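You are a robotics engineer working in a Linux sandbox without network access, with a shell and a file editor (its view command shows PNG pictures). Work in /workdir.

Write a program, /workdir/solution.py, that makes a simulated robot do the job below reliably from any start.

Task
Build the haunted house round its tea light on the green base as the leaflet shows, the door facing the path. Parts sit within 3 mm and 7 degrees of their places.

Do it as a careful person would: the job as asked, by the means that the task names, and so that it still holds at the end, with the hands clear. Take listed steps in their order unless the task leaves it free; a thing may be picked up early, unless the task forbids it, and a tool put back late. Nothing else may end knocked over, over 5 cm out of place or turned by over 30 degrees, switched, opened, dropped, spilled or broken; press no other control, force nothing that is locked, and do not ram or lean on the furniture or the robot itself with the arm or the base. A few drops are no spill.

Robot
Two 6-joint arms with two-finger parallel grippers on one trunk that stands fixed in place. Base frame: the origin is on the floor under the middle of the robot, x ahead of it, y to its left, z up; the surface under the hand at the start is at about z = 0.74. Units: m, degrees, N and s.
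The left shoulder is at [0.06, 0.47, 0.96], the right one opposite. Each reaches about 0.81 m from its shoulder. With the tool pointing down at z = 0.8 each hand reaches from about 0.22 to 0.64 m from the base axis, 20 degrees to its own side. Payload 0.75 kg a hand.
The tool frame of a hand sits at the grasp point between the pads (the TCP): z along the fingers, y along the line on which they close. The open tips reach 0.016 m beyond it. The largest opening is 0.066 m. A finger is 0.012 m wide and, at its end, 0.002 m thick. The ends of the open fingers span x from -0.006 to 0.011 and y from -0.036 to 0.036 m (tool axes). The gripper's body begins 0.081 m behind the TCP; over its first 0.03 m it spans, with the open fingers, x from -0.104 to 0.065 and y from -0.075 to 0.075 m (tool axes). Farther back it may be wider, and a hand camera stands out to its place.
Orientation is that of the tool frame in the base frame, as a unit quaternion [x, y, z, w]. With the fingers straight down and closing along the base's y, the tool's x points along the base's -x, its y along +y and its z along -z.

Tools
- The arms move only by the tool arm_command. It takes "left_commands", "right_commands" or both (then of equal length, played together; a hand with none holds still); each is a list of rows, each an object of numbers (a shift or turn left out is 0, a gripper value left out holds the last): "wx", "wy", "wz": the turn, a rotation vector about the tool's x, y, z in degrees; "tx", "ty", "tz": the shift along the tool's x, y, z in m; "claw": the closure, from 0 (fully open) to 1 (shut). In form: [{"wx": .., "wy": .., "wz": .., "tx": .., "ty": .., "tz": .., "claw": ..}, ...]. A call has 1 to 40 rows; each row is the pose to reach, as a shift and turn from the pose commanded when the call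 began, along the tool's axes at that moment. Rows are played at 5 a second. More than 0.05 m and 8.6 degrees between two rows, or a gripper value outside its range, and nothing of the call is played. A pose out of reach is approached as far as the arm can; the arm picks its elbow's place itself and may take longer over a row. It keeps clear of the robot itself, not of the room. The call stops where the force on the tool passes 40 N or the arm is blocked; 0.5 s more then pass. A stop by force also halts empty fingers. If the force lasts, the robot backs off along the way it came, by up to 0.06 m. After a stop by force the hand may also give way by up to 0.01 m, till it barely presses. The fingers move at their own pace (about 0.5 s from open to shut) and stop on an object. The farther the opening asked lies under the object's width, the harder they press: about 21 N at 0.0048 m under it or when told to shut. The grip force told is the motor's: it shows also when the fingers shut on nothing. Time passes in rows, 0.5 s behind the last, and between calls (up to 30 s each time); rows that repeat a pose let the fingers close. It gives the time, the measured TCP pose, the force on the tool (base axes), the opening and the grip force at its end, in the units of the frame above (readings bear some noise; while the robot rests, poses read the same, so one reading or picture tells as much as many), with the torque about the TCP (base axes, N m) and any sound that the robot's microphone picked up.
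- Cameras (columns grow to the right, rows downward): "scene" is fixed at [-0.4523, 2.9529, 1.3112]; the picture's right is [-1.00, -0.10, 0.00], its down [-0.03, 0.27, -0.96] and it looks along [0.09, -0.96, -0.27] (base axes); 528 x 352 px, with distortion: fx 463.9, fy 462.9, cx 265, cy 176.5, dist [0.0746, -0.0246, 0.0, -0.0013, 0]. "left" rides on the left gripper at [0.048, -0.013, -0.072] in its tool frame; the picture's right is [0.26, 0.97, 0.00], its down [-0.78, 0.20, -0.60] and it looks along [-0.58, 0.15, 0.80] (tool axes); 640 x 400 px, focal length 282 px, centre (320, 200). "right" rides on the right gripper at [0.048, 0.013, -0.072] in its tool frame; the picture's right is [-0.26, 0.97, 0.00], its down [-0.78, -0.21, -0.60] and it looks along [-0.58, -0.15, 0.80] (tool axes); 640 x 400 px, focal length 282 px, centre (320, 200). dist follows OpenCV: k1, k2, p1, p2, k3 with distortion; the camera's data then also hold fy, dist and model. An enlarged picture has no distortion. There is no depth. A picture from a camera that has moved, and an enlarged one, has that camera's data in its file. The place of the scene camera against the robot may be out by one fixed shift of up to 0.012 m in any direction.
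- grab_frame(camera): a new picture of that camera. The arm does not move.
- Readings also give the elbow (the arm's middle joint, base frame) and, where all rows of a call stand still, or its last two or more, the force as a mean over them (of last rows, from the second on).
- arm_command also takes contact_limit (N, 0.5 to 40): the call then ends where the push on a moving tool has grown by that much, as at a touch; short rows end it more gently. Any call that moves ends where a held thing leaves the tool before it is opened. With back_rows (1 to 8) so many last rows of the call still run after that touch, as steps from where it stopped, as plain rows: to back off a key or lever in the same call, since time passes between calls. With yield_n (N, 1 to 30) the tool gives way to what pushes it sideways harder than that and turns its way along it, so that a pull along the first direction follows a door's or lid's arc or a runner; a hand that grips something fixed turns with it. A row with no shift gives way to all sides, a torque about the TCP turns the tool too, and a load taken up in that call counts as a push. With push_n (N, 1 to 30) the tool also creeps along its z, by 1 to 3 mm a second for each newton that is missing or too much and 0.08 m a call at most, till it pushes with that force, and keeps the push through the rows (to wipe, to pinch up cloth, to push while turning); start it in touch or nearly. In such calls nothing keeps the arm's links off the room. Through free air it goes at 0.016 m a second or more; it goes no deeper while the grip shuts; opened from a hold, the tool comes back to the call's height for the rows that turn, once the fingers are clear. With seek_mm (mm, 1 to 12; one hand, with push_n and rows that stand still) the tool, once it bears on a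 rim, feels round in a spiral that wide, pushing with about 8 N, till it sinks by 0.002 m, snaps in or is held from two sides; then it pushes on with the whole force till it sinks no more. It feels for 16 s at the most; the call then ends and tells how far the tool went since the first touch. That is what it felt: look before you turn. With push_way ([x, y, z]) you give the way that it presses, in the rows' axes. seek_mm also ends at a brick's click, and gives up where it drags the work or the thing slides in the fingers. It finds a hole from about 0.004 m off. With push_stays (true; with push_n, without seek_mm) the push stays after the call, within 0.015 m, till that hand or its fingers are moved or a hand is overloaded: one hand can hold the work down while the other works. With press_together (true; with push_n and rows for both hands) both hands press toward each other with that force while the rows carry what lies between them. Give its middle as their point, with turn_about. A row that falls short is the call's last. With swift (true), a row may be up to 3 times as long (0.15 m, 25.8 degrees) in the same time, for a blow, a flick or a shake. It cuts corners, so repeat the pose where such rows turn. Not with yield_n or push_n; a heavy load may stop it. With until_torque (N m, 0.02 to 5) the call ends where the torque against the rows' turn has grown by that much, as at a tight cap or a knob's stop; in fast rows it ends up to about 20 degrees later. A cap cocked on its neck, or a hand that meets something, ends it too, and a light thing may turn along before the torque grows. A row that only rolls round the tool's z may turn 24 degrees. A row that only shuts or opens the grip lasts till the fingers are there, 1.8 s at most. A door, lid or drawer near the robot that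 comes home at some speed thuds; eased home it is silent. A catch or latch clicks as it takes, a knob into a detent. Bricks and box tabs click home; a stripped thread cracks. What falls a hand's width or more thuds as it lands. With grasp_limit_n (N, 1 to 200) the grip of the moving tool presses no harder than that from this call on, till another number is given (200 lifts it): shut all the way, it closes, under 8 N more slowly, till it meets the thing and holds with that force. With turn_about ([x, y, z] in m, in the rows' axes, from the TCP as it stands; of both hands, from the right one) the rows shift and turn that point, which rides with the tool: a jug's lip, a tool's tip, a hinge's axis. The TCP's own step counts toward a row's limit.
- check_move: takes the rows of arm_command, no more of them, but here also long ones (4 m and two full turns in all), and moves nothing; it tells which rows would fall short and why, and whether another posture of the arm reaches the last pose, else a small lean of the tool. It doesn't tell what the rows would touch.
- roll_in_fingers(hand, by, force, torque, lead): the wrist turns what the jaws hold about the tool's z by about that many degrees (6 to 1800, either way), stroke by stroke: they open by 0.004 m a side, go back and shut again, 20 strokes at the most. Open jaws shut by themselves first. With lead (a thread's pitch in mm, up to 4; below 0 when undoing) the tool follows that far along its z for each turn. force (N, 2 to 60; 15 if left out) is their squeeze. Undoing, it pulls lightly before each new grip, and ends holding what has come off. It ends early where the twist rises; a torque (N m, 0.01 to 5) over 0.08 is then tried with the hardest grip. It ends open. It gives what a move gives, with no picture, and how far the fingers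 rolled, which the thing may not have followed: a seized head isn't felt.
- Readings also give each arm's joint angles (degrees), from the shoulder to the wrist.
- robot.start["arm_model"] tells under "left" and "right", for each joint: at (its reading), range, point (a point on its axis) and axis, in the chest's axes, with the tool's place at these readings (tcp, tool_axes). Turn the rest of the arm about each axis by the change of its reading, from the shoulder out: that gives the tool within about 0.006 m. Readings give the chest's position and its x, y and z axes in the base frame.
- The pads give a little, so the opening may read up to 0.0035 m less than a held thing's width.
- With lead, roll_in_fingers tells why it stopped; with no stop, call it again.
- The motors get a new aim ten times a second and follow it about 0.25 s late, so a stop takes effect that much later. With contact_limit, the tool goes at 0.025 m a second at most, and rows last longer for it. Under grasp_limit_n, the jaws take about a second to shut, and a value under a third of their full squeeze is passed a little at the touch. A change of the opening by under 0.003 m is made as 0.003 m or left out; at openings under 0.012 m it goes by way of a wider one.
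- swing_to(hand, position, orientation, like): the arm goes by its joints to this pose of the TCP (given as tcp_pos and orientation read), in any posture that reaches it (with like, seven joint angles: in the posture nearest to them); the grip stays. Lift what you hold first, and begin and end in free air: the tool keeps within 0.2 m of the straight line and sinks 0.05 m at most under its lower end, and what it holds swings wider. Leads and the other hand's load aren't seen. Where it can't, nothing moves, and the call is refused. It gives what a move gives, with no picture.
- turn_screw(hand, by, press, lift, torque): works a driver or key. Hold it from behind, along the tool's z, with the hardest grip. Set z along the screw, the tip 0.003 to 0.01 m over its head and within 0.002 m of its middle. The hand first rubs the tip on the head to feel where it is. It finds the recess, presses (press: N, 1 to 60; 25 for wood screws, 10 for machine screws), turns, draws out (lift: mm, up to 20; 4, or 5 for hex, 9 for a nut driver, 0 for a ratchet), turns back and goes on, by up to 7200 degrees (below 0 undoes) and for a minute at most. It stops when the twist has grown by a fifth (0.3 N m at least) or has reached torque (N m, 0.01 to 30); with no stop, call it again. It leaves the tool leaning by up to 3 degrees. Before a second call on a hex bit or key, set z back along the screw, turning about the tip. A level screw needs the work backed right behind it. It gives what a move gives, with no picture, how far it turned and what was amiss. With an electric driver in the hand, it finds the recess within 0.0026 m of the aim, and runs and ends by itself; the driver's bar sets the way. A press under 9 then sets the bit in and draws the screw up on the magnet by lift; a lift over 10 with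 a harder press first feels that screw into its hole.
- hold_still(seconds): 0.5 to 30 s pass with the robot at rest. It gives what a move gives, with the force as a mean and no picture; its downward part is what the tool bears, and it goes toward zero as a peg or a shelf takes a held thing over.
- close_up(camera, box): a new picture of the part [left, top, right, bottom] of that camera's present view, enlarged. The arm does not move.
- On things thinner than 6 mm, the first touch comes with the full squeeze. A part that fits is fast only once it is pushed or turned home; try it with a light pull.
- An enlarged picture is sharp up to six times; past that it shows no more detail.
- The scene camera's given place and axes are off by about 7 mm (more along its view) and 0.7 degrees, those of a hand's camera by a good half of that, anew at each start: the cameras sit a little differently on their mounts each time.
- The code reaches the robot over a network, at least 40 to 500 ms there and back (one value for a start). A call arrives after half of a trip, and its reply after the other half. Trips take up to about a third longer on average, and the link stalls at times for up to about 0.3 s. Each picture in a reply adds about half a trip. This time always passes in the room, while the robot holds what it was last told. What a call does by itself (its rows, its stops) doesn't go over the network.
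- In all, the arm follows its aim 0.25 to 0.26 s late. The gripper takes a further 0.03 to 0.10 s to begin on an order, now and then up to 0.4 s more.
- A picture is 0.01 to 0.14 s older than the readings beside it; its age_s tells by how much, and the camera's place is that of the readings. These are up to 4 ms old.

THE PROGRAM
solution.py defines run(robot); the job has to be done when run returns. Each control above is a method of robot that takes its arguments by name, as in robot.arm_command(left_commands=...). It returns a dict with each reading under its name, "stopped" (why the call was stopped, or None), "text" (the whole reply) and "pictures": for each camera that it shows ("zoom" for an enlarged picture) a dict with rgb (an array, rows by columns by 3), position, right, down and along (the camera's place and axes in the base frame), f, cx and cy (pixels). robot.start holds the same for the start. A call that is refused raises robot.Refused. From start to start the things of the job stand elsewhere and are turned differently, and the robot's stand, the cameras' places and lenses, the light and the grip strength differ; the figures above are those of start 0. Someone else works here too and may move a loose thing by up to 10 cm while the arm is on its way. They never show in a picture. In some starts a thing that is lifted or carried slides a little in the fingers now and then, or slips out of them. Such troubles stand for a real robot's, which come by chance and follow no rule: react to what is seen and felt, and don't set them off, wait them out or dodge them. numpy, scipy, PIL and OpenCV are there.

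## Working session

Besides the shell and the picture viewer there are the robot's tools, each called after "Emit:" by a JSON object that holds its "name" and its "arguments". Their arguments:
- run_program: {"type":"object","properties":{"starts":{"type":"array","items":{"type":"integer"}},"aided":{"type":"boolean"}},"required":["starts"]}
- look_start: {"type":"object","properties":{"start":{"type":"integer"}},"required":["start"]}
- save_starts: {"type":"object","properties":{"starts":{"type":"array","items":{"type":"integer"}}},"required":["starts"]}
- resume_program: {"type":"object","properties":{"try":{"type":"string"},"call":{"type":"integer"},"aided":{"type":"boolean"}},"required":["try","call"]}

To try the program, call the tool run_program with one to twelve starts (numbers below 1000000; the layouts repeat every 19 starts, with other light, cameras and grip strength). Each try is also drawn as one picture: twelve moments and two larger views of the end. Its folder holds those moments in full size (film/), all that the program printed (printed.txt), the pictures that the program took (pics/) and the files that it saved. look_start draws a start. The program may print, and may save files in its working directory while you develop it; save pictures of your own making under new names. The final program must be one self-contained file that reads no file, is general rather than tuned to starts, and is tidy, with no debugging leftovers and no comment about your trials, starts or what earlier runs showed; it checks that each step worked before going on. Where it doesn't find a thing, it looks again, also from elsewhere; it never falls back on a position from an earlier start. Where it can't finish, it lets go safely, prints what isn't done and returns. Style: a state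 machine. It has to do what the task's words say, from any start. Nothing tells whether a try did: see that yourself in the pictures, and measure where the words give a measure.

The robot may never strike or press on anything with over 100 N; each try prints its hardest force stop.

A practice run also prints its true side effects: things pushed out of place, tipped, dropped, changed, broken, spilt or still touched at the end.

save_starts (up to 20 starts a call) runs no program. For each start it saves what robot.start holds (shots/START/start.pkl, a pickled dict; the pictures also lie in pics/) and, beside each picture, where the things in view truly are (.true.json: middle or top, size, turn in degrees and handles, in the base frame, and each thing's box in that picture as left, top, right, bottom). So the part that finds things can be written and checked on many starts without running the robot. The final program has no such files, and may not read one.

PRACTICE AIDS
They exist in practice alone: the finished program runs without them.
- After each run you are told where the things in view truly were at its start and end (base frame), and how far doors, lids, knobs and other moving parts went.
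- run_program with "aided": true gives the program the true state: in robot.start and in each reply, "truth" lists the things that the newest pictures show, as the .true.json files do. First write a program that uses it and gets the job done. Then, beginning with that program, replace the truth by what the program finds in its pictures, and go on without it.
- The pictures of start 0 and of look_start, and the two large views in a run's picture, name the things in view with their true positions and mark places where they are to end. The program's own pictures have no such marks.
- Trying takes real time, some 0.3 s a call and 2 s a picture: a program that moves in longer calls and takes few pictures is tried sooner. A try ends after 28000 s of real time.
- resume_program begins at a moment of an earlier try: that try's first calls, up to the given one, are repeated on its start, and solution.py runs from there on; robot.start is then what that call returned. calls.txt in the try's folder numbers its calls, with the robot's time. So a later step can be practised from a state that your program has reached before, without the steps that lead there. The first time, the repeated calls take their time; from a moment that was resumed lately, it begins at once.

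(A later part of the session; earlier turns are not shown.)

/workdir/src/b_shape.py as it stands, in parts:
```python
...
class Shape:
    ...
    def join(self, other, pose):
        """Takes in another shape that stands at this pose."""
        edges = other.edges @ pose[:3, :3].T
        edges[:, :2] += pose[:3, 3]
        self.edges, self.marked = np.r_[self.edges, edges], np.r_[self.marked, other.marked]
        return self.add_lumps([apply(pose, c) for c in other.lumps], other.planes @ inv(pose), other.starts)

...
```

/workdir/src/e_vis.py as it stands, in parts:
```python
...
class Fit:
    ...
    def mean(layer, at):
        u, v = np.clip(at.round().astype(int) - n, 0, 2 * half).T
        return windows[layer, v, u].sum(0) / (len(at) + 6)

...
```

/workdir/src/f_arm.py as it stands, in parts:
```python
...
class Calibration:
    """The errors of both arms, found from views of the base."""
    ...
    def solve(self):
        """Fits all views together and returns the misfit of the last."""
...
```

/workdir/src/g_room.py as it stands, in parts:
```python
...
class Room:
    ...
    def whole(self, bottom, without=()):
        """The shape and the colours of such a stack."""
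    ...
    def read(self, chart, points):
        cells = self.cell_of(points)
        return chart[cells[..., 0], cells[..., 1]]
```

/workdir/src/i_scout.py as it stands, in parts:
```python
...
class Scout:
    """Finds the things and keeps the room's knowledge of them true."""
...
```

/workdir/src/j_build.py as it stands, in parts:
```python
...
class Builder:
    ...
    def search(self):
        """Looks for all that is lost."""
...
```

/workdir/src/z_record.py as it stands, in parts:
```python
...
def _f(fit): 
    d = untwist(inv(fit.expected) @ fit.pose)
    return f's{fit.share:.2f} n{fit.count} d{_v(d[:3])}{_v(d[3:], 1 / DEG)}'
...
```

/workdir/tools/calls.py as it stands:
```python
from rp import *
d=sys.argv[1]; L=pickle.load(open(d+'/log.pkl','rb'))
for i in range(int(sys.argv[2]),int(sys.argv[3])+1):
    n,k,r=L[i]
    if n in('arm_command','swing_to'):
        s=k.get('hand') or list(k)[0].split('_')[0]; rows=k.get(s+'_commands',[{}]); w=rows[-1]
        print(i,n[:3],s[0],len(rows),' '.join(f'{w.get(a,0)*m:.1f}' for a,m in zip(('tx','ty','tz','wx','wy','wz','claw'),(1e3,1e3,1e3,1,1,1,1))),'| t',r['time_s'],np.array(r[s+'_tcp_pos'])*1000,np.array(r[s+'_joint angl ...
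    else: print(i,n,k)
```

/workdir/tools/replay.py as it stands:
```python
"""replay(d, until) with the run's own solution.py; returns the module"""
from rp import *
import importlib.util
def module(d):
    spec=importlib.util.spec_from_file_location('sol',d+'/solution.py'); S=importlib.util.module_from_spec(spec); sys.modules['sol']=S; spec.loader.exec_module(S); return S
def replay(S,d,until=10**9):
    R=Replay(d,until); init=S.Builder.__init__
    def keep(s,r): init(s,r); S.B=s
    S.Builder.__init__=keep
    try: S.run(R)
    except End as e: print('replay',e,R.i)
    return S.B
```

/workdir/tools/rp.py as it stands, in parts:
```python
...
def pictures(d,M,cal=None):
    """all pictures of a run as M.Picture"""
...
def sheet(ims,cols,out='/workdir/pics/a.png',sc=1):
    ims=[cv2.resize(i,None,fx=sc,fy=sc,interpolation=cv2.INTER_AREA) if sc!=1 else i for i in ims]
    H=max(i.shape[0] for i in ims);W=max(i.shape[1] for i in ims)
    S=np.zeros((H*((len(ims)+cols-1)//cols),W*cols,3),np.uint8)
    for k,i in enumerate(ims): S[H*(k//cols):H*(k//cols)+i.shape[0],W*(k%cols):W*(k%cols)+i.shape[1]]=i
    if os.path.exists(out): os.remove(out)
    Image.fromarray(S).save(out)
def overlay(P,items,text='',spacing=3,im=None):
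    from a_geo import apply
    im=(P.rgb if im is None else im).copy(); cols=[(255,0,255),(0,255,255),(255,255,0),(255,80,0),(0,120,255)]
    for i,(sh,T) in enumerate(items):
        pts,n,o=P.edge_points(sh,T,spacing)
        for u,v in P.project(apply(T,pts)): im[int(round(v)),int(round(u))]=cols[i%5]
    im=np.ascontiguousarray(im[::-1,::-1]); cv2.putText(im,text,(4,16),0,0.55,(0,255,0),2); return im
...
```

View /workdir/runs/024_start42/film.png

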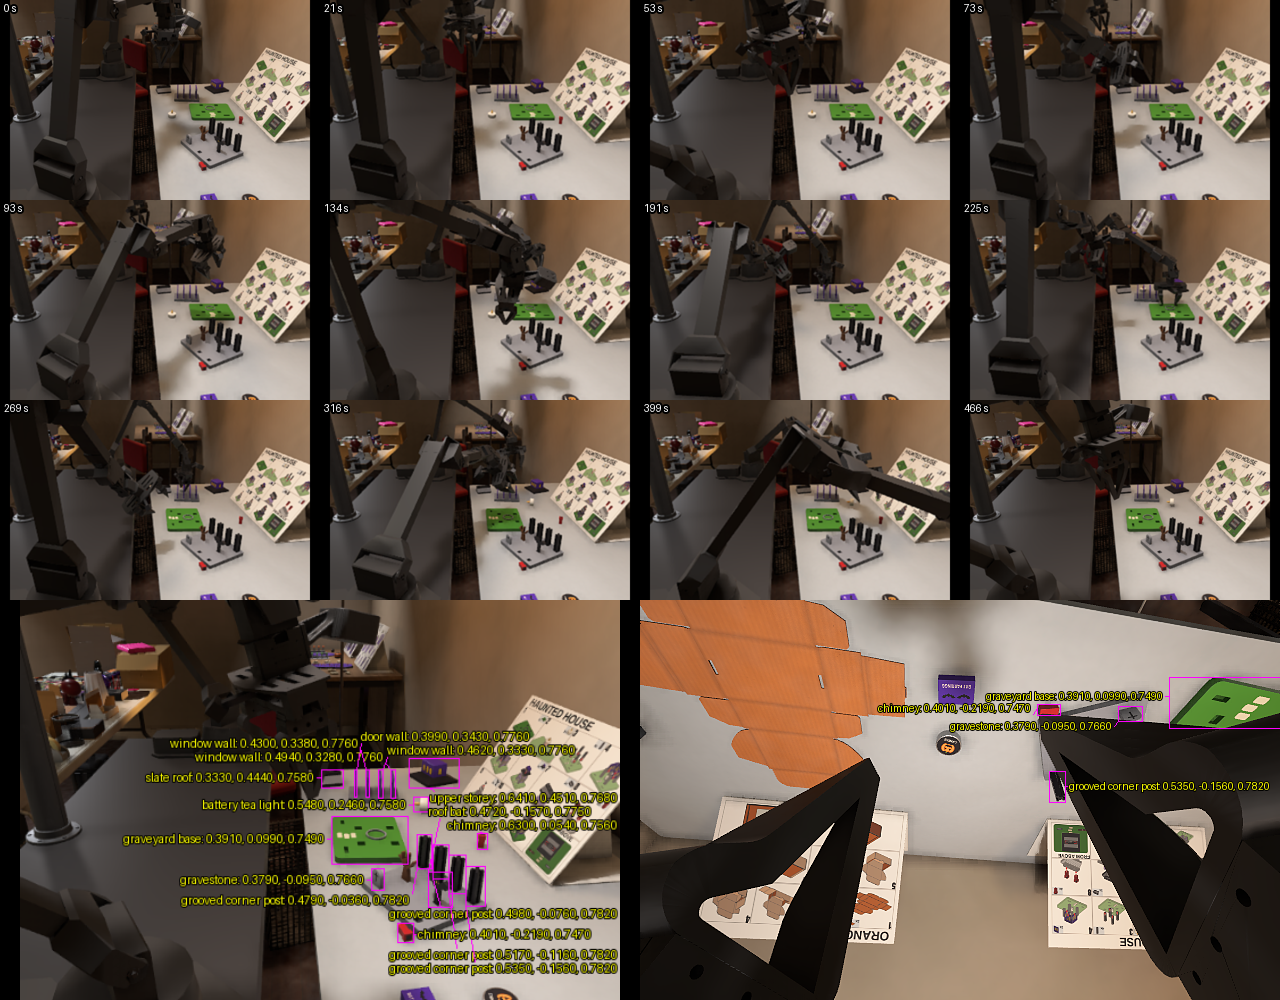

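```bash
cd /workdir
cat > tools/ins.py <<'E'
import sys,re,glob,numpy as np
ok=bad=0; N=[]
for d in sorted(glob.glob(f'/workdir/runs/{sys.argv[1]}_*')):
    T=open(d+'/trace.txt').read().split('\n'); what=''
    for i,l in enumerate(T):
        if '== approach' in l: what=re.sub(r'.*cpu=\d+ ','',l).split(' at ')[0]
        if ' lower ' in l:
            N.append(int(re.search(r' n(\d+)',l)[1]))
            if 'did not go in' in T[i+1]:
                bad+=1; f=[x for x in T[max(i-4,0):i] if ' fit ' in x][-2:]
                if len(sys.argv)>2: print(d[-2:],l[:5],what,'|',' '.join(re.sub(r'.*: ','',x) for x in f),'\n     ',re.sub(r'.*lower ','',l)[:14],' '.join(re.findall(r'\[[^]]*\][-\d.]+',l)[-8:]))
            else: ok+=1
print('ok',ok,'bad',bad,'calls',np.mean(N),np.percentile(N,[50,90,100]))
E
python tools/ins.py 024 v
```

```text
39  115  tea light left cost 0.25 tilt 0 w 37+11 | s0.93 n123 d[-0.5 0.1 -0.8][0.3 0.5 0.5] s0.99 n670 d[-0.3 -0.1 0.0][-0.1 0.1 0.1] 
      e4 left 2.7 n8 [0.3 -0.3 7.8]0.6 [-0.1 0.1 4.3]1.0 [-0.7 0.6 0.9]1.4 [-0.5 0.5 1.1]1.2 [-0.4 0.0 0.1]0.5 [0.1 -0.4 -0.9]1.1 [0.5 -1.1 -1.0]1.9 [0.5 -1.2 -1.3]5.2
41  215  post right cost 0.02 tilt 10 w 16+11 | s0.85 n298 d[-1.9 -0.0 2.0][-0.3 0.4 0.2] s0.96 n1080 d[0.0 0.2 -0.1][-0.1 -0.1 0.1] 
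      e10 left 8.8 n [-1.1 2.2 8.7]1.1 [-1.4 2.0 4.0]1.3 [0.2 -0.8 0.4]0.0 [0.3 -0.8 -0.3]0.2 [0.5 -0.4 -0.2]0.2 [0.4 0.6 -0.7]2.0 [0.2 0.8 -1.0]4.7 [0.2 0.8 -1.2]6.4
41  231  post right cost 0.02 tilt 10 w 16+11 | s0.86 n299 d[-0.1 0.2 1.3][0.0 -0.2 0.1] s0.95 n1072 d[-0.7 1.4 0.9][0.1 -0.1 0.2] 
      e10 left 8.7 n [-0.6 0.3 1.6]0.5 [0.2 1.5 1.4]1.2 [-0.0 -0.5 1.3]0.0 [0.5 1.4 0.3]1.3 [0.2 -0.2 0.0]-0.8 [0.4 0.5 0.1]0.5 [-0.1 0.7 -1.3]2.3 [-0.0 0.9 -1.3]4.8
41  251  post right cost 0.02 tilt 10 w 16+11 | s0.79 n209 d[-0.2 0.1 0.8][-0.0 -0.1 0.1] s0.95 n868 d[-0.1 -0.2 -0.2][-0.1 -0.3 -0.0] 
      e10 left 9.7 n [-0.1 -1.0 -0.2]-0.3 [0.4 -0.5 0.0]0.7 [-0.4 1.0 0.1]2.5 [-0.4 0.9 -0.0]3.5 [-0.5 1.0 -0.2]2.3 [-0.5 1.1 -0.2]1.7 [-0.4 0.8 -0.1]0.4 [0.3 1.9 -0.3]6.9
41  538  chimney left cost 0.04 tilt 20 w 15+11 | s0.62 n164 d[-0.0 0.1 -0.1][0.1 -0.0 -0.0] s0.96 n623 d[-0.1 0.1 -0.0][-0.1 -0.0 -0.0] 
      e10 left 6.1 n [1.3 -0.3 3.6]1.6 [0.9 0.1 2.3]-0.2 [0.7 0.2 2.1]0.6 [0.5 0.4 1.8]-0.2 [-0.3 1.4 -0.7]0.4 [0.0 0.7 -0.7]1.7 [-0.2 0.5 -2.3]3.7 [1.7 -2.4 -3.9]9.9
41  593  chimney right cost 0.04 tilt 20 w 15+11 | s0.78 n162 d[1.2 0.4 1.1][0.5 -3.1 0.7] s0.89 n490 d[0.0 0.5 0.6][0.3 -0.1 0.1] 
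      e10 left 10.0  [-0.6 0.3 4.1]-1.6 [-0.3 0.6 4.2]1.0 [-0.0 0.3 2.6]1.8 [-0.2 0.3 2.2]1.0 [-0.3 -0.2 1.0]1.6 [-0.2 -0.1 0.4]4.2 [-0.0 0.2 0.4]4.0 [0.1 0.5 0.0]5.3
41  708  gravestone right cost 0.13 tilt 20 w 8+11 | s0.82 n110 d[-0.9 0.5 -0.9][0.3 -0.8 -0.4] s0.79 n1496 d[0.8 0.3 -0.1][0.2 -0.4 -0.4] 
      e10 left 6.8 n [-0.5 0.1 1.4]1.7 [-0.6 0.5 -0.0]0.5 [0.3 0.5 -0.0]0.5 [0.4 0.8 -0.5]0.5 [0.2 -0.4 -0.9]0.1 [0.2 -0.5 -0.9]-1.1 [0.4 -0.0 -2.8]4.0 [0.9 1.9 -3.2]15.7
41  725  gravestone right cost 0.13 tilt 20 w 8+11 | s0.84 n118 d[-0.2 0.4 1.1][0.5 -1.7 0.0] s0.77 n1492 d[-0.2 -0.5 0.1][-0.5 -0.1 -0.1] 
      e10 left 7.7 n [-0.5 -0.0 2.1]1.6 [-0.6 1.1 2.2]-0.1 [-0.2 0.0 2.0]-0.6 [-0.1 0.9 -0.9]1.8 [0.1 0.6 -0.8]-0.5 [0.1 0.5 -0.9]-1.0 [1.1 0.7 -2.1]4.1 [1.5 1.7 -2.3]11.2
41  743  gravestone right cost 0.13 tilt 20 w 8+11 | s0.79 n117 d[0.0 0.2 -0.2][0.2 0.2 -0.1] s0.76 n1455 d[-0.6 -0.2 -0.1][-0.0 0.4 -0.0] 
      e10 left 8.6 n [0.0 -0.3 0.6]0.5 [0.0 1.0 0.9]0.6 [0.0 -0.5 0.5]0.3 [0.2 1.6 -0.2]1.0 [-0.0 -1.1 -1.1]0.4 [0.6 1.2 -1.1]0.5 [0.8 1.4 -1.4]3.6 [1.5 1.6 -1.4]6.7
43  116  post right cost 0.04 tilt 20 w 16+11 | s0.84 n277 d[-2.2 -1.2 -0.2][-0.4 1.2 0.4] s0.94 n733 d[-0.1 -0.3 -1.0][-0.1 -0.1 -0.0] 
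      e10 left 8.9 n [-0.5 -1.0 6.7]0.2 [0.5 0.2 4.5]0.0 [0.2 -0.4 2.1]1.3 [0.7 -0.3 -0.6]1.2 [0.8 -0.0 -0.7]0.4 [0.6 -0.0 -0.8]-0.3 [1.7 1.4 -0.9]3.7 [2.7 2.5 -1.1]9.9
48  117  post right cost 0.24 tilt 40 w 16+11 | s0.85 n244 d[0.2 -1.8 -0.4][-1.0 -0.3 0.3] s0.95 n427 d[-0.2 0.8 -0.2][0.1 0.0 0.1] 
      e10 left 8.9 n [-0.3 0.8 1.8]0.5 [-0.2 0.7 1.7]0.8 [-0.5 0.2 0.9]0.7 [0.1 0.9 0.9]1.7 [0.1 0.8 0.7]1.2 [-0.0 0.8 -0.5]3.8 [-0.0 0.7 -0.6]3.4 [0.0 1.9 -1.1]8.3
48  528  chimney right cost 0.21 tilt 40 w 15+11 | s0.88 n125 d[-1.7 -1.2 -1.1][-0.9 2.2 -0.5] s0.89 n272 d[-3.6 -0.7 -0.5][0.2 0.2 -0.1] 
      e10 left 5.7 n [1.2 0.5 3.1]-0.5 [0.2 -1.0 1.9]0.5 [0.6 -0.9 1.4]1.9 [0.5 -0.9 1.2]1.6 [0.5 -1.3 -0.7]0.4 [-0.4 -0.2 -0.8]0.3 [-0.8 0.5 -3.5]2.6 [-0.0 3.2 -4.3]6.7
48  759  tree left cost 0.96 tilt 60 w 8+11 | s0.81 n182 d[3.9 1.5 -1.6][1.1 0.4 0.3] s0.70 n1418 d[3.0 1.2 -0.9][0.3 0.0 0.1] 
      e10 left 9.2 n [0.8 0.0 5.2]1.7 [0.4 0.0 3.6]-0.3 [0.1 0.3 2.4]2.1 [-0.1 0.4 1.4]1.7 [-0.5 0.4 0.2]1.5 [-0.8 0.5 -0.6]3.9 [1.0 -0.4 -0.9]5.4 [1.3 -0.7 -0.8]7.3
ok 78 bad 13 calls 11.31868131868132 [11. 15. 22.]
```

```bash
cd /workdir && grep -B12 "does not sit well" runs/024_start48/trace.txt | cut -c1-330; grep -A9 "does not sit well" runs/024_start48/trace.txt | cut -c1-200;  grep -B3 -A4 "has shifted" runs/024_start39/trace.txt | cut -c1-200; grep "== inspect" -A22 runs/024_start39/trace.txt | grep "tree\|base" | head -4; for n in 44 48; do grep -B4 -A7 "is not where" runs/024_start$n/trace.txt | grep -v "  match" | cut -c1-150; done
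```

```text
 339    fit base: s0.60 n2732 d[-0.0 -0.0 -0.0][-0.0 0.0 -0.0]
 339    fit base: s0.58 n1109 d[0.1 -0.2 -0.4][-0.2 0.2 0.1]
 339    refit base False [362.1 81.2 741.0] -96.4 lean 0.3
 339    fit base: s0.65 n2425 d[-0.1 -0.1 -0.2][-0.1 -0.1 0.2]
 339    fit window wall: s0.52 n282 d[-0.1 0.9 3.4][1.0 -0.1 1.3]
 339    gauge 00
 341    fit base: s0.60 n3748 d[-0.0 -0.0 -0.0][-0.0 0.0 0.0]
 341    fit base: s0.59 n1027 d[0.7 -0.2 -0.3][0.0 0.0 0.1]
 341    refit base False [362.1 81.2 741.0] -96.4 lean 0.3
 341    fit base: s0.65 n3321 d[-0.2 -0.2 -0.2][-0.1 -0.1 0.2]
 341    fit window wall: s0.47 n400 d[-0.1 0.4 3.1][0.6 0.0 1.4]
 341    gauge 00
 341 SETBACK the window wall does not sit well
 341 SETBACK the window wall does not sit well
 341 == choose t=632 cpu=72
 341 == search t=632 cpu=72
 342    fit base: s0.41 n1432 d[0.4 -0.2 -0.5][-0.2 0.2 0.2]
 342    fit base: s0.41 n1422 d[0.4 -0.2 -0.5][-0.2 0.2 0.1]
 342    refit base False [362.1 81.2 741.0] -96.4 lean 0.3
 342    fit base: s0.48 n1209 d[0.4 -0.2 -0.7][-0.2 0.2 0.1]
 342    fit window wall: s0.26 n180 d[0.7 -0.9 2.7][-1.9 -1.2 -3.6]
 342    gauge 00
 342    try_seats window wall False
 630    fit bat: s0.85 n236 d[0.3 -0.1 -0.4][-0.2 0.0 0.0]
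 630    fit gravestone: s0.81 n141 d[1.2 -0.4 0.4][-0.7 0.2 0.5]
 630    gauge 11 11 01 11 11 01 00 01 01 11 01 11 11 10 11 11
 630 SETBACK the tree has shifted
 630 == choose t=1204 cpu=102
 630 == approach t=1204 cpu=103 tree left cost 0.07 tilt 20 w 8+11 at [320.6 113.0 742.1] -95 to [318.6 111.3 744.2]
 633    fit tree: s0.64 n117 d[0.2 -1.5 0.8][-1.0 -0.1 1.1]
 633    refit tree True [319.1 112.9 742.9] -93.8 lean 2.2
 630    fit base: s0.74 n1824 d[-1.2 -0.1 -0.2][0.1 0.1 -0.0]
 630    fit base: s0.96 n270 d[1.2 -0.3 -0.2][-0.2 -0.1 0.1]
 630    fit tree: s0.68 n56 d[-1.9 1.9 -2.0][1.0 2.3 -0.9]
 665    fit base: s0.79 n1990 d[1.1 1.6 0.2][0.1 0.3 -0.2]
  81 == approach t=215 cpu=56 tea light left cost 0.23 tilt 0 w 37+11 at [292.6 226.8 740.6] -2 to [341.8 20.0 754.8]
  81    no way left [-56 31 68 -1 81 26] [-46 18 123 -2 39 -19]
  85    fit tea light: s0.23 n110 d[-2.9 1.6 -0.0][0.1 0.0 1.3]
  85    refit tea light False [292.6 226.8 740.6] -1.5 lean 0.3
  85 SETBACK the tea light is not where it was
  85 == search t=227 cpu=56
  85    try_seats tea light False
  85    cand tea light 
  87    cand tea light [290 279 741] l1 s0.85 w3.5 t0.36 | [280 274 763] l132 s0.54 w-0.1 t0.16 | [774 -546 764] l132 s0.53 w-0.1 t0.50
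  88    confirm tea light True [290.0 279.1 741.3] -1 l0
 460 == choose t=822 cpu=82
 460 == approach t=822 cpu=82 roof left cost 0.04 tilt 20 w 20+11 at [659.1 437.2 739.6] 140 to [381.5 80.4 864.6]
 463    fit roof: s0.05 n357 d[0.9 -1.3 0.1][-0.1 -0.0 -0.1]
 463    refit roof False [659.1 437.2 739.6] 139.8 lean 0.2
 463 SETBACK the roof is not where it was
 463 == search t=828 cpu=83
 463    try_seats roof False
 463    cand roof 
 465    cand roof [604 376 740] l1 s0.92 w6.9 t0.99 | [616 577 779] l90 s0.61 w0.6 t0.96 | [247 9 776] l180 s0.59 w0.4 t0.86
 465 == choose t=828 cpu=84
 465 == approach t=828 cpu=84 roof left cost 0.00 tilt 0 w 20+11 at [604.1 376.2 740.4] 139 to [381.5 80.4 864.6]
 467    fit roof: s0.80 n365 d[-0.6 0.1 0.7][0.9 -0.2 -0.2]
--
 550 == approach t=978 cpu=93 chimney left cost 0.04 tilt 20 w 15+11 at [319.4 -72.5 739.5] 0 to [385.7 106.4 890.5]
 550    no way left [-20 22 121 -73 71 59] [-62 41 48 -7 73 31]
 554    fit chimney: s0.00 n0 d[0.0 0.0 0.0][0.0 0.0 0.0]
 554    refit chimney False [319.4 -72.5 739.5] 0.3 lean 0.0
 554 SETBACK the chimney is not where it was
 554 == search t=991 cpu=94
 554    try_seats chimney False
 554    cand chimney 
 556    cand chimney [273 535 746] l86 s0.47 w-0.5 t0.27 | [253 542 746] l86 s0.42 w-0.7 t0.92
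```

```bash
cd /workdir && python - <<'E'
import re,glob,numpy as np
np.set_printoptions(precision=2,suppress=True,linewidth=200)
for d in sorted(glob.glob('runs/024_*')):
    T=open(d+'/trace.txt').read().split('\n'); out=[]
    for i,l in enumerate(T):
        if '== approach' in l: what=re.sub(r'.*cpu=\d+ ','',l).split(' cost')[0]
        if ' lower ' in l and 'did not go' not in T[i+1]:
            S=re.findall(r'\[([^]]*)\]([-\d.]+)',l); P=np.array([[float(x) for x in a.split()]+[float(b)] for a,b in S])
            k=np.argmax(P[:,2]<-2.5) if (P[:,2]<-2.5).any() else -1
            out.append(f"{what[:4]}{what.split()[-1][0].upper()} ({P[k,0]:.1f},{P[k,1]:.1f})>({P[-1,0]:.1f},{P[-1,1]:.1f}) l{re.search(r'left (\S+) n',l)[1]} F{P[:,3].max():.0f}")
    if out: print(d[-2:],' | '.join(out))
E
```

```text
39 tea L (0.8,-0.6)>(0.7,-0.6) l0.6 F7 | postR (-0.0,0.6)>(0.2,0.6) l-0.3 F3 | postR (0.8,0.9)>(0.8,1.5) l0.1 F3 | postR (-0.1,-0.2)>(0.5,0.4) l0.5 F2 | postR (-0.3,-0.2)>(-0.6,0.3) l0.5 F2 | windL (0.0,-0.8)>(0.1,-0.7) l0.4 F3 | windL (0.6,-0.7)>(0.6,-1.3) l0.6 F6 | windL (-0.4,0.5)>(2.2,-1.2) l0.6 F2 | doorL (-0.1,-0.0)>(0.3,-0.4) l0.6 F2 | uppeL (-0.0,0.9)>(-0.0,0.9) l-0.1 F1 | roofL (-0.1,-0.4)>(-0.1,-0.4) l0.8 F3 | chimL (-0.3,0.8)>(0.6,-0.0) l0.5 F2 | chimR (-0.6,0.2)>(-0.0,1.0) l0.3 F2 | bat R (0.5,1.1)>(0.6,0.9) l0.5 F2 | treeL (0.7,-0.5)>(1.0,-1.1) l-0.3 F3 | gravR (-0.8,-0.9)>(-0.0,-1.2) l0.5 F2 | treeL (-0.3,-0.3)>(-0.2,-0.4) l1.2 F10
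41 tea L (-0.4,-0.3)>(-0.3,-0.1) l0.8 F2 | postR (-0.0,0.5)>(-0.1,1.0) l0.4 F1 | postR (-0.0,-0.1)>(-0.1,-0.3) l0.2 F2 | postR (0.6,-0.9)>(0.2,-0.3) l0.4 F4 | postR (0.1,1.5)>(0.4,1.2) l0.1 F6 | windL (0.5,-0.9)>(-0.0,0.0) l0.3 F2 | windL (0.2,-0.2)>(0.5,-0.9) l0.3 F3 | windL (-0.4,0.9)>(-0.0,0.7) l0.1 F4 | doorL (-0.5,0.6)>(-0.1,-0.6) l0.4 F3 | uppeL (0.3,-0.4)>(0.3,-0.4) l0.6 F1 | roofL (0.1,-0.3)>(0.0,-0.0) l0.6 F2 | chimL (0.3,-0.6)>(2.1,-3.3) l2.7 F11 | chimR (-0.2,-0.4)>(0.4,1.9) l0.8 F2 | bat R (-0.5,-0.3)>(-0.6,0.5) l0.4 F2 | treeL (-0.1,-0.1)>(-0.0,-0.1) l-0.1 F2 | gravR (0.9,-0.4)>(1.0,-0.3) l0.3 F3
42 tea L (-0.1,0.2)>(-0.1,0.2) l0.4 F2
43 tea L (0.2,-0.5)>(0.2,-0.5) l0.4 F3 | postR (0.4,-0.3)>(0.7,0.6) l0.2 F3 | postR (-0.0,0.1)>(-0.1,0.1) l0.6 F3 | postR (-0.9,-0.6)>(-0.8,-0.4) l0.2 F5 | postR (-0.2,0.2)>(0.1,0.5) l0.7 F4 | windL (-0.1,-0.2)>(0.6,-0.5) l-0.1 F4 | windL (0.8,-0.9)>(0.1,-0.5) l0.3 F4 | windL (1.1,-1.1)>(-0.1,0.1) l-0.2 F3 | doorL (-0.5,0.3)>(-0.4,-0.1) l-0.6 F2 | uppeL (0.5,-0.9)>(0.5,-0.9) l0.8 F2
44 tea L (-0.1,0.9)>(-0.1,0.9) l-0.1 F3 | postR (0.3,0.1)>(0.9,1.5) l0.5 F2 | postR (-0.2,-0.3)>(0.0,0.2) l0.3 F3 | postR (-0.2,0.2)>(-0.4,0.4) l0.2 F2 | postR (-0.0,0.2)>(0.3,0.2) l0.7 F3 | windL (0.7,-0.9)>(-0.1,-0.3) l0.4 F2 | windL (-0.8,1.2)>(-0.2,-0.3) l0.7 F2 | windL (-0.3,0.5)>(-0.2,0.3) l0.6 F6 | doorL (0.4,0.9)>(-0.0,-0.2) l0.2 F6 | uppeL (0.6,0.6)>(1.4,-0.2) l0.7 F1 | roofL (-0.8,0.7)>(0.5,-1.1) l0.2 F2 | chimR (-0.3,-0.3)>(-0.5,-0.6) l-0.7 F2 | chimR (-0.3,0.7)>(-0.6,0.4) l0.3 F2 | bat R (0.5,-0.4)>(0.2,0.1) l0.6 F2 | gravR (0.4,0.5)>(0.6,0.8) l0.8 F4 | treeR (0.1,-0.4)>(0.1,0.1) l0.3 F2
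48 tea L (0.5,-0.6)>(0.5,-0.6) l0.5 F2 | postR (-0.4,0.3)>(0.4,4.4) l0.6 F10 | postR (0.1,0.3)>(0.2,0.4) l0.2 F4 | postR (-0.3,0.1)>(-0.2,0.2) l0.6 F5 | postR (-0.0,-0.2)>(-0.1,0.1) l0.1 F3 | windL (-0.8,0.4)>(0.7,-0.9) l0.8 F2 | windL (1.1,-1.4)>(0.3,0.1) l-0.1 F5 | windL (0.4,-0.7)>(1.4,-0.4) l1.2 F11 | windL (-0.4,0.6)>(0.4,-0.1) l0.1 F5 | doorL (0.2,0.0)>(0.7,-0.5) l0.5 F2 | uppeL (0.7,-0.7)>(0.3,0.0) l0.7 F1 | roofL (0.0,0.2)>(0.4,-0.4) l0.3 F1 | chimR (0.5,0.7)>(0.5,0.7) l0.3 F2 | chimL (-0.8,0.8)>(0.6,-0.6) l0.3 F3 | chimR (0.6,0.7)>(0.3,-0.2) l0.1 F3 | bat R (0.5,-0.1)>(1.4,0.1) l-0.2 F3 | treeL (-0.3,0.4)>(0.3,0.4) l0.0 F4 | gravR (0.5,-0.1)>(0.3,0.2) l0.2 F3
```

```bash
cd /workdir/tools && export OMP_NUM_THREADS=1 && sed -n '/^ 33[0-9] == release/,/^ 39/p' ../runs/024_start48/trace.txt | grep -v "  match" | cut -c1-170 | grep -v "^ 339\|^ 341\|^ 342" | head -36; cat > t19.py <<'E'
from replay import *
d='../runs/024_start48'; S=module(d); plain=S.Scout.gauge; ims=[]
def gauge(s,parts,pictures):
    if len(S._REC.log)>336:
        room=s.room
        for P in pictures[-2 if not ims else -1:]: ims.append(overlay(P,[(room.whole(room.base)[0],room.base.pose)],'before',6))
    return plain(s,parts,pictures)
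S.Scout.gauge=gauge
replay(S,d,341); sheet(ims,2)
E
python t19.py | tail -1
```

```text
 332 == release t=620 cpu=70
 335 == check t=625 cpu=70
 337    fit base: s0.62 n1625 d[-0.1 0.2 -0.3][0.4 0.1 -0.1]
 337    fit base: s0.66 n1439 d[-0.1 -0.1 -0.1][-0.0 -0.1 0.1]
 337    fit window wall: s0.48 n178 d[0.7 2.1 1.9][2.0 -1.2 1.2]
 337    gauge 01
 344    cand window wall [628 583 740] l0 s0.68 w0.8 t0.91 | [421 -456 742] l90 s0.60 w0.6 t0.96 | [357 -488 740] l0 s0.58 w0.2 t0.55
 346    confirm window wall False [649.3 568.9 740.2] 170 l0
 348    confirm window wall False [389.9 -487.5 742.8] -89 l90
 352    cand window wall [392 -522 743] l90 s0.65 w1.1 t0.93 | [375 -416 742] l90 s0.47 w-0.9 t0.54 | [362 -490 740] l0 s0.42 w-1.0 t0.93
 354    confirm window wall False [423.5 -490.3 743.0] 87 l91
 355    confirm window wall False [370.2 -381.0 740.5] 96 l0
 359    cand window wall [372 50 755] l1 s0.80 w2.6 t0.93 | [395 -352 740] l0 s0.51 w-0.4 t0.48 | [362 -325 740] l0 s0.47 w-0.5 t0.34
 360    confirm window wall True [381.1 42.4 754.6] 175 l0
 360 == choose t=666 cpu=77
 360 == approach t=666 cpu=77 window wall left cost 0.00 tilt 0 w 5+11 at [381.1 42.4 754.6] 175 to [377.9 43.2 755.0]
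 365    fit window wall: s0.91 n40 d[0.9 -0.4 -0.0][0.0 0.0 0.2]
 365    refit window wall True [380.3 42.9 754.6] 174.7 lean 0.0
 365 == grasp t=682 cpu=78
 370    homed [-0.05 0.78 -0.60] in 2
 371 == carry t=691 cpu=78 width 4.0
 373 == aim t=700 cpu=78 width 4.0
 375    fit window wall: s0.74 n185 d[0.7 -0.0 3.2][0.2 -0.3 -0.0]
 375    fit base: s0.90 n1393 d[-0.4 -0.5 -0.3][-0.2 -0.1 0.4]
 375    slid s0.95 n181 d[0.6 -0.1 4.0][0.1 -0.1 0.1]
 375    fit window wall: s0.95 n182 d[0.2 0.2 1.3][-0.1 0.1 -0.1]
 375    fit base: s0.91 n1388 d[-0.4 -0.6 -0.4][-0.3 -0.2 0.4]
 375 == insert t=700 cpu=78
 389    lower e66 left 0.1 n13 [0.6 -0.8 8.1]0.3 [0.3 -0.2 4.2]-0.5 [-0.2 0.3 2.5]0.6 [0.1 -0.1 2.2]1.1 [0.5 -0.3 2.0]-0.1 [0.2 -0.2 -0.1]0.7 [0.2 -0.1 -0.3]0.9 [-0.4 0.6
 389 == release t=719 cpu=78
 392 == check t=724 cpu=78
replay end 342
```

View /workdir/pics/a.png

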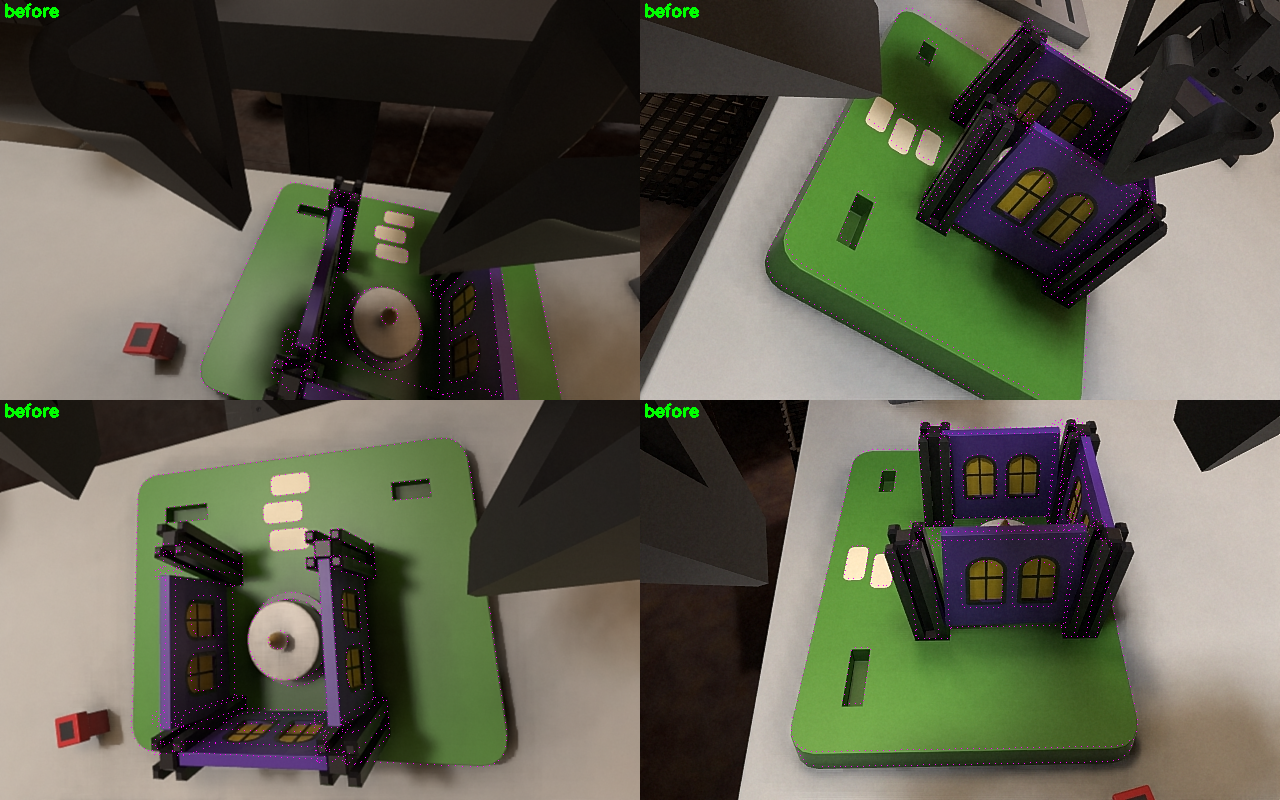

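```bash
cd /workdir/tools && export OMP_NUM_THREADS=1 && cat > t20.py <<'E'
from replay import *
d='../runs/024_start47'; S=module(d); plain=S.find; ims=[]; solve=S.Calibration.solve
def find(p,shape,c,poses,w,doubts):
    f=plain(p,shape,c,poses,w,doubts)
    if w==.04:
        print(len(S._REC.log)-1,p.side,S._f(f),'q',p.q/S.DEG,'white',p.white)
        if len(S._REC.log)>19: ims.append(overlay(p,[(shape,f.pose)],f'{len(S._REC.log)-1} s{f.share:.2f}',6))
    return f
def sv(s):
    e=solve(s); print('    misfit %.1f'%e); return e
S.find=find; S.Calibration.solve=sv
replay(S,d,36); sheet(ims,3,sc=.66)
E
python t20.py
```

```text
18 left s0.94 n144 d[-7.2 3.6 10.4][-1.4 1.2 -2.5] q [-67.89   4.98  76.67   8.59  90.38 -34.04] white [179.25 166.68 154.17]
    misfit 0.5
18 left s0.00 n0 d[0.0 0.0 0.0][0.0 0.0 0.0] q [-56.97  -9.3  104.85  26.63  60.19 -37.61] white [201.04 187.14 168.63]
18 left s0.87 n114 d[0.9 19.4 17.4][-2.0 0.6 -3.0] q [ -7.67   0.26  88.14 -20.64  83.3   84.78] white [175.58 161.56 145.38]
    misfit 1.3
18 left s0.94 n188 d[-10.5 20.0 20.2][-2.1 -0.3 -2.3] q [-31.09 -42.01 117.36   4.59  91.86  -6.83] white [168.03 150.83 134.33]
    misfit 1.1
18 right s0.97 n179 d[3.7 1.1 -4.4][-1.1 0.1 -7.6] q [68.31  5.21 76.79 -8.81 90.47 34.41] white [236.66 219.21 200.72]
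    misfit 0.1
18 right s0.00 n0 d[0.0 0.0 0.0][0.0 0.0 0.0] q [ 57.19  -9.17 104.44 -26.91  60.58  37.66] white [247.4  230.29 207.52]
18 right s0.86 n62 d[2.3 4.4 -3.3][-1.5 1.0 4.8] q [  7.77   0.51  87.91  20.77  83.68 -84.99] white [235.37 214.27 194.08]
18 right s0.98 n157 d[2.2 4.9 -9.4][-0.4 0.4 -3.7] q [ 30.71 -42.24 117.45  -4.64  91.74   6.28] white [230.48 212.78 195.4 ]
    misfit 1.1
20 left s0.65 n400 d[1.0 -0.2 -1.2][0.2 0.1 0.0] q [-116.51   -9.8   136.7    62.98   59.9   149.47] white [184.94 167.13 145.3 ]
22 left s0.66 n380 d[0.8 -0.5 -1.8][0.2 0.0 -0.0] q [-112.07   15.92  103.42   53.28   76.84  148.46] white [208.38 186.8  163.44]
24 left s0.75 n386 d[-0.0 -0.2 -2.1][0.2 0.0 0.1] q [-103.62   42.41   58.26   47.88   98.58  154.95] white [179.06 164.73 149.91]
26 left s0.99 n376 d[0.7 0.7 1.4][-0.2 0.1 -0.3] q [-99.59 -45.55 134.    39.5   77.38  49.26] white [168.79 156.29 142.68]
    misfit 0.2
28 left s0.99 n356 d[1.1 -3.3 -2.2][-0.0 0.1 -0.1] q [ 13.93 -12.71 127.28 -45.25  94.71  34.48] white [199.47 184.9  169.54]
    misfit 0.5
30 left s0.76 n516 d[-0.3 -0.3 -0.4][0.2 -0.1 -0.0] q [ -89.15   43.78   51.67   25.01   99.39 -107.93] white [177.28 163.01 148.69]
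32 left s0.72 n501 d[-0.1 0.0 -0.3][0.2 -0.1 0.0] q [ -99.04   40.5    53.97   35.2    97.18 -156.34] white [184.51 169.82 153.54]
34 left s0.99 n544 d[-0.4 -0.2 -0.0][0.2 -0.0 0.1] q [ -86.77   23.41   80.5    26.9    76.   -153.54] white [194.14 178.26 161.7 ]
    misfit 0.5
36 left s0.98 n374 d[0.2 0.1 0.2][0.0 0.1 -0.0] q [  14.09  -10.92  126.37  -55.55   75.46 -129.01] white [169.2  153.9  140.12]
    misfit 0.3
replay end 37
```

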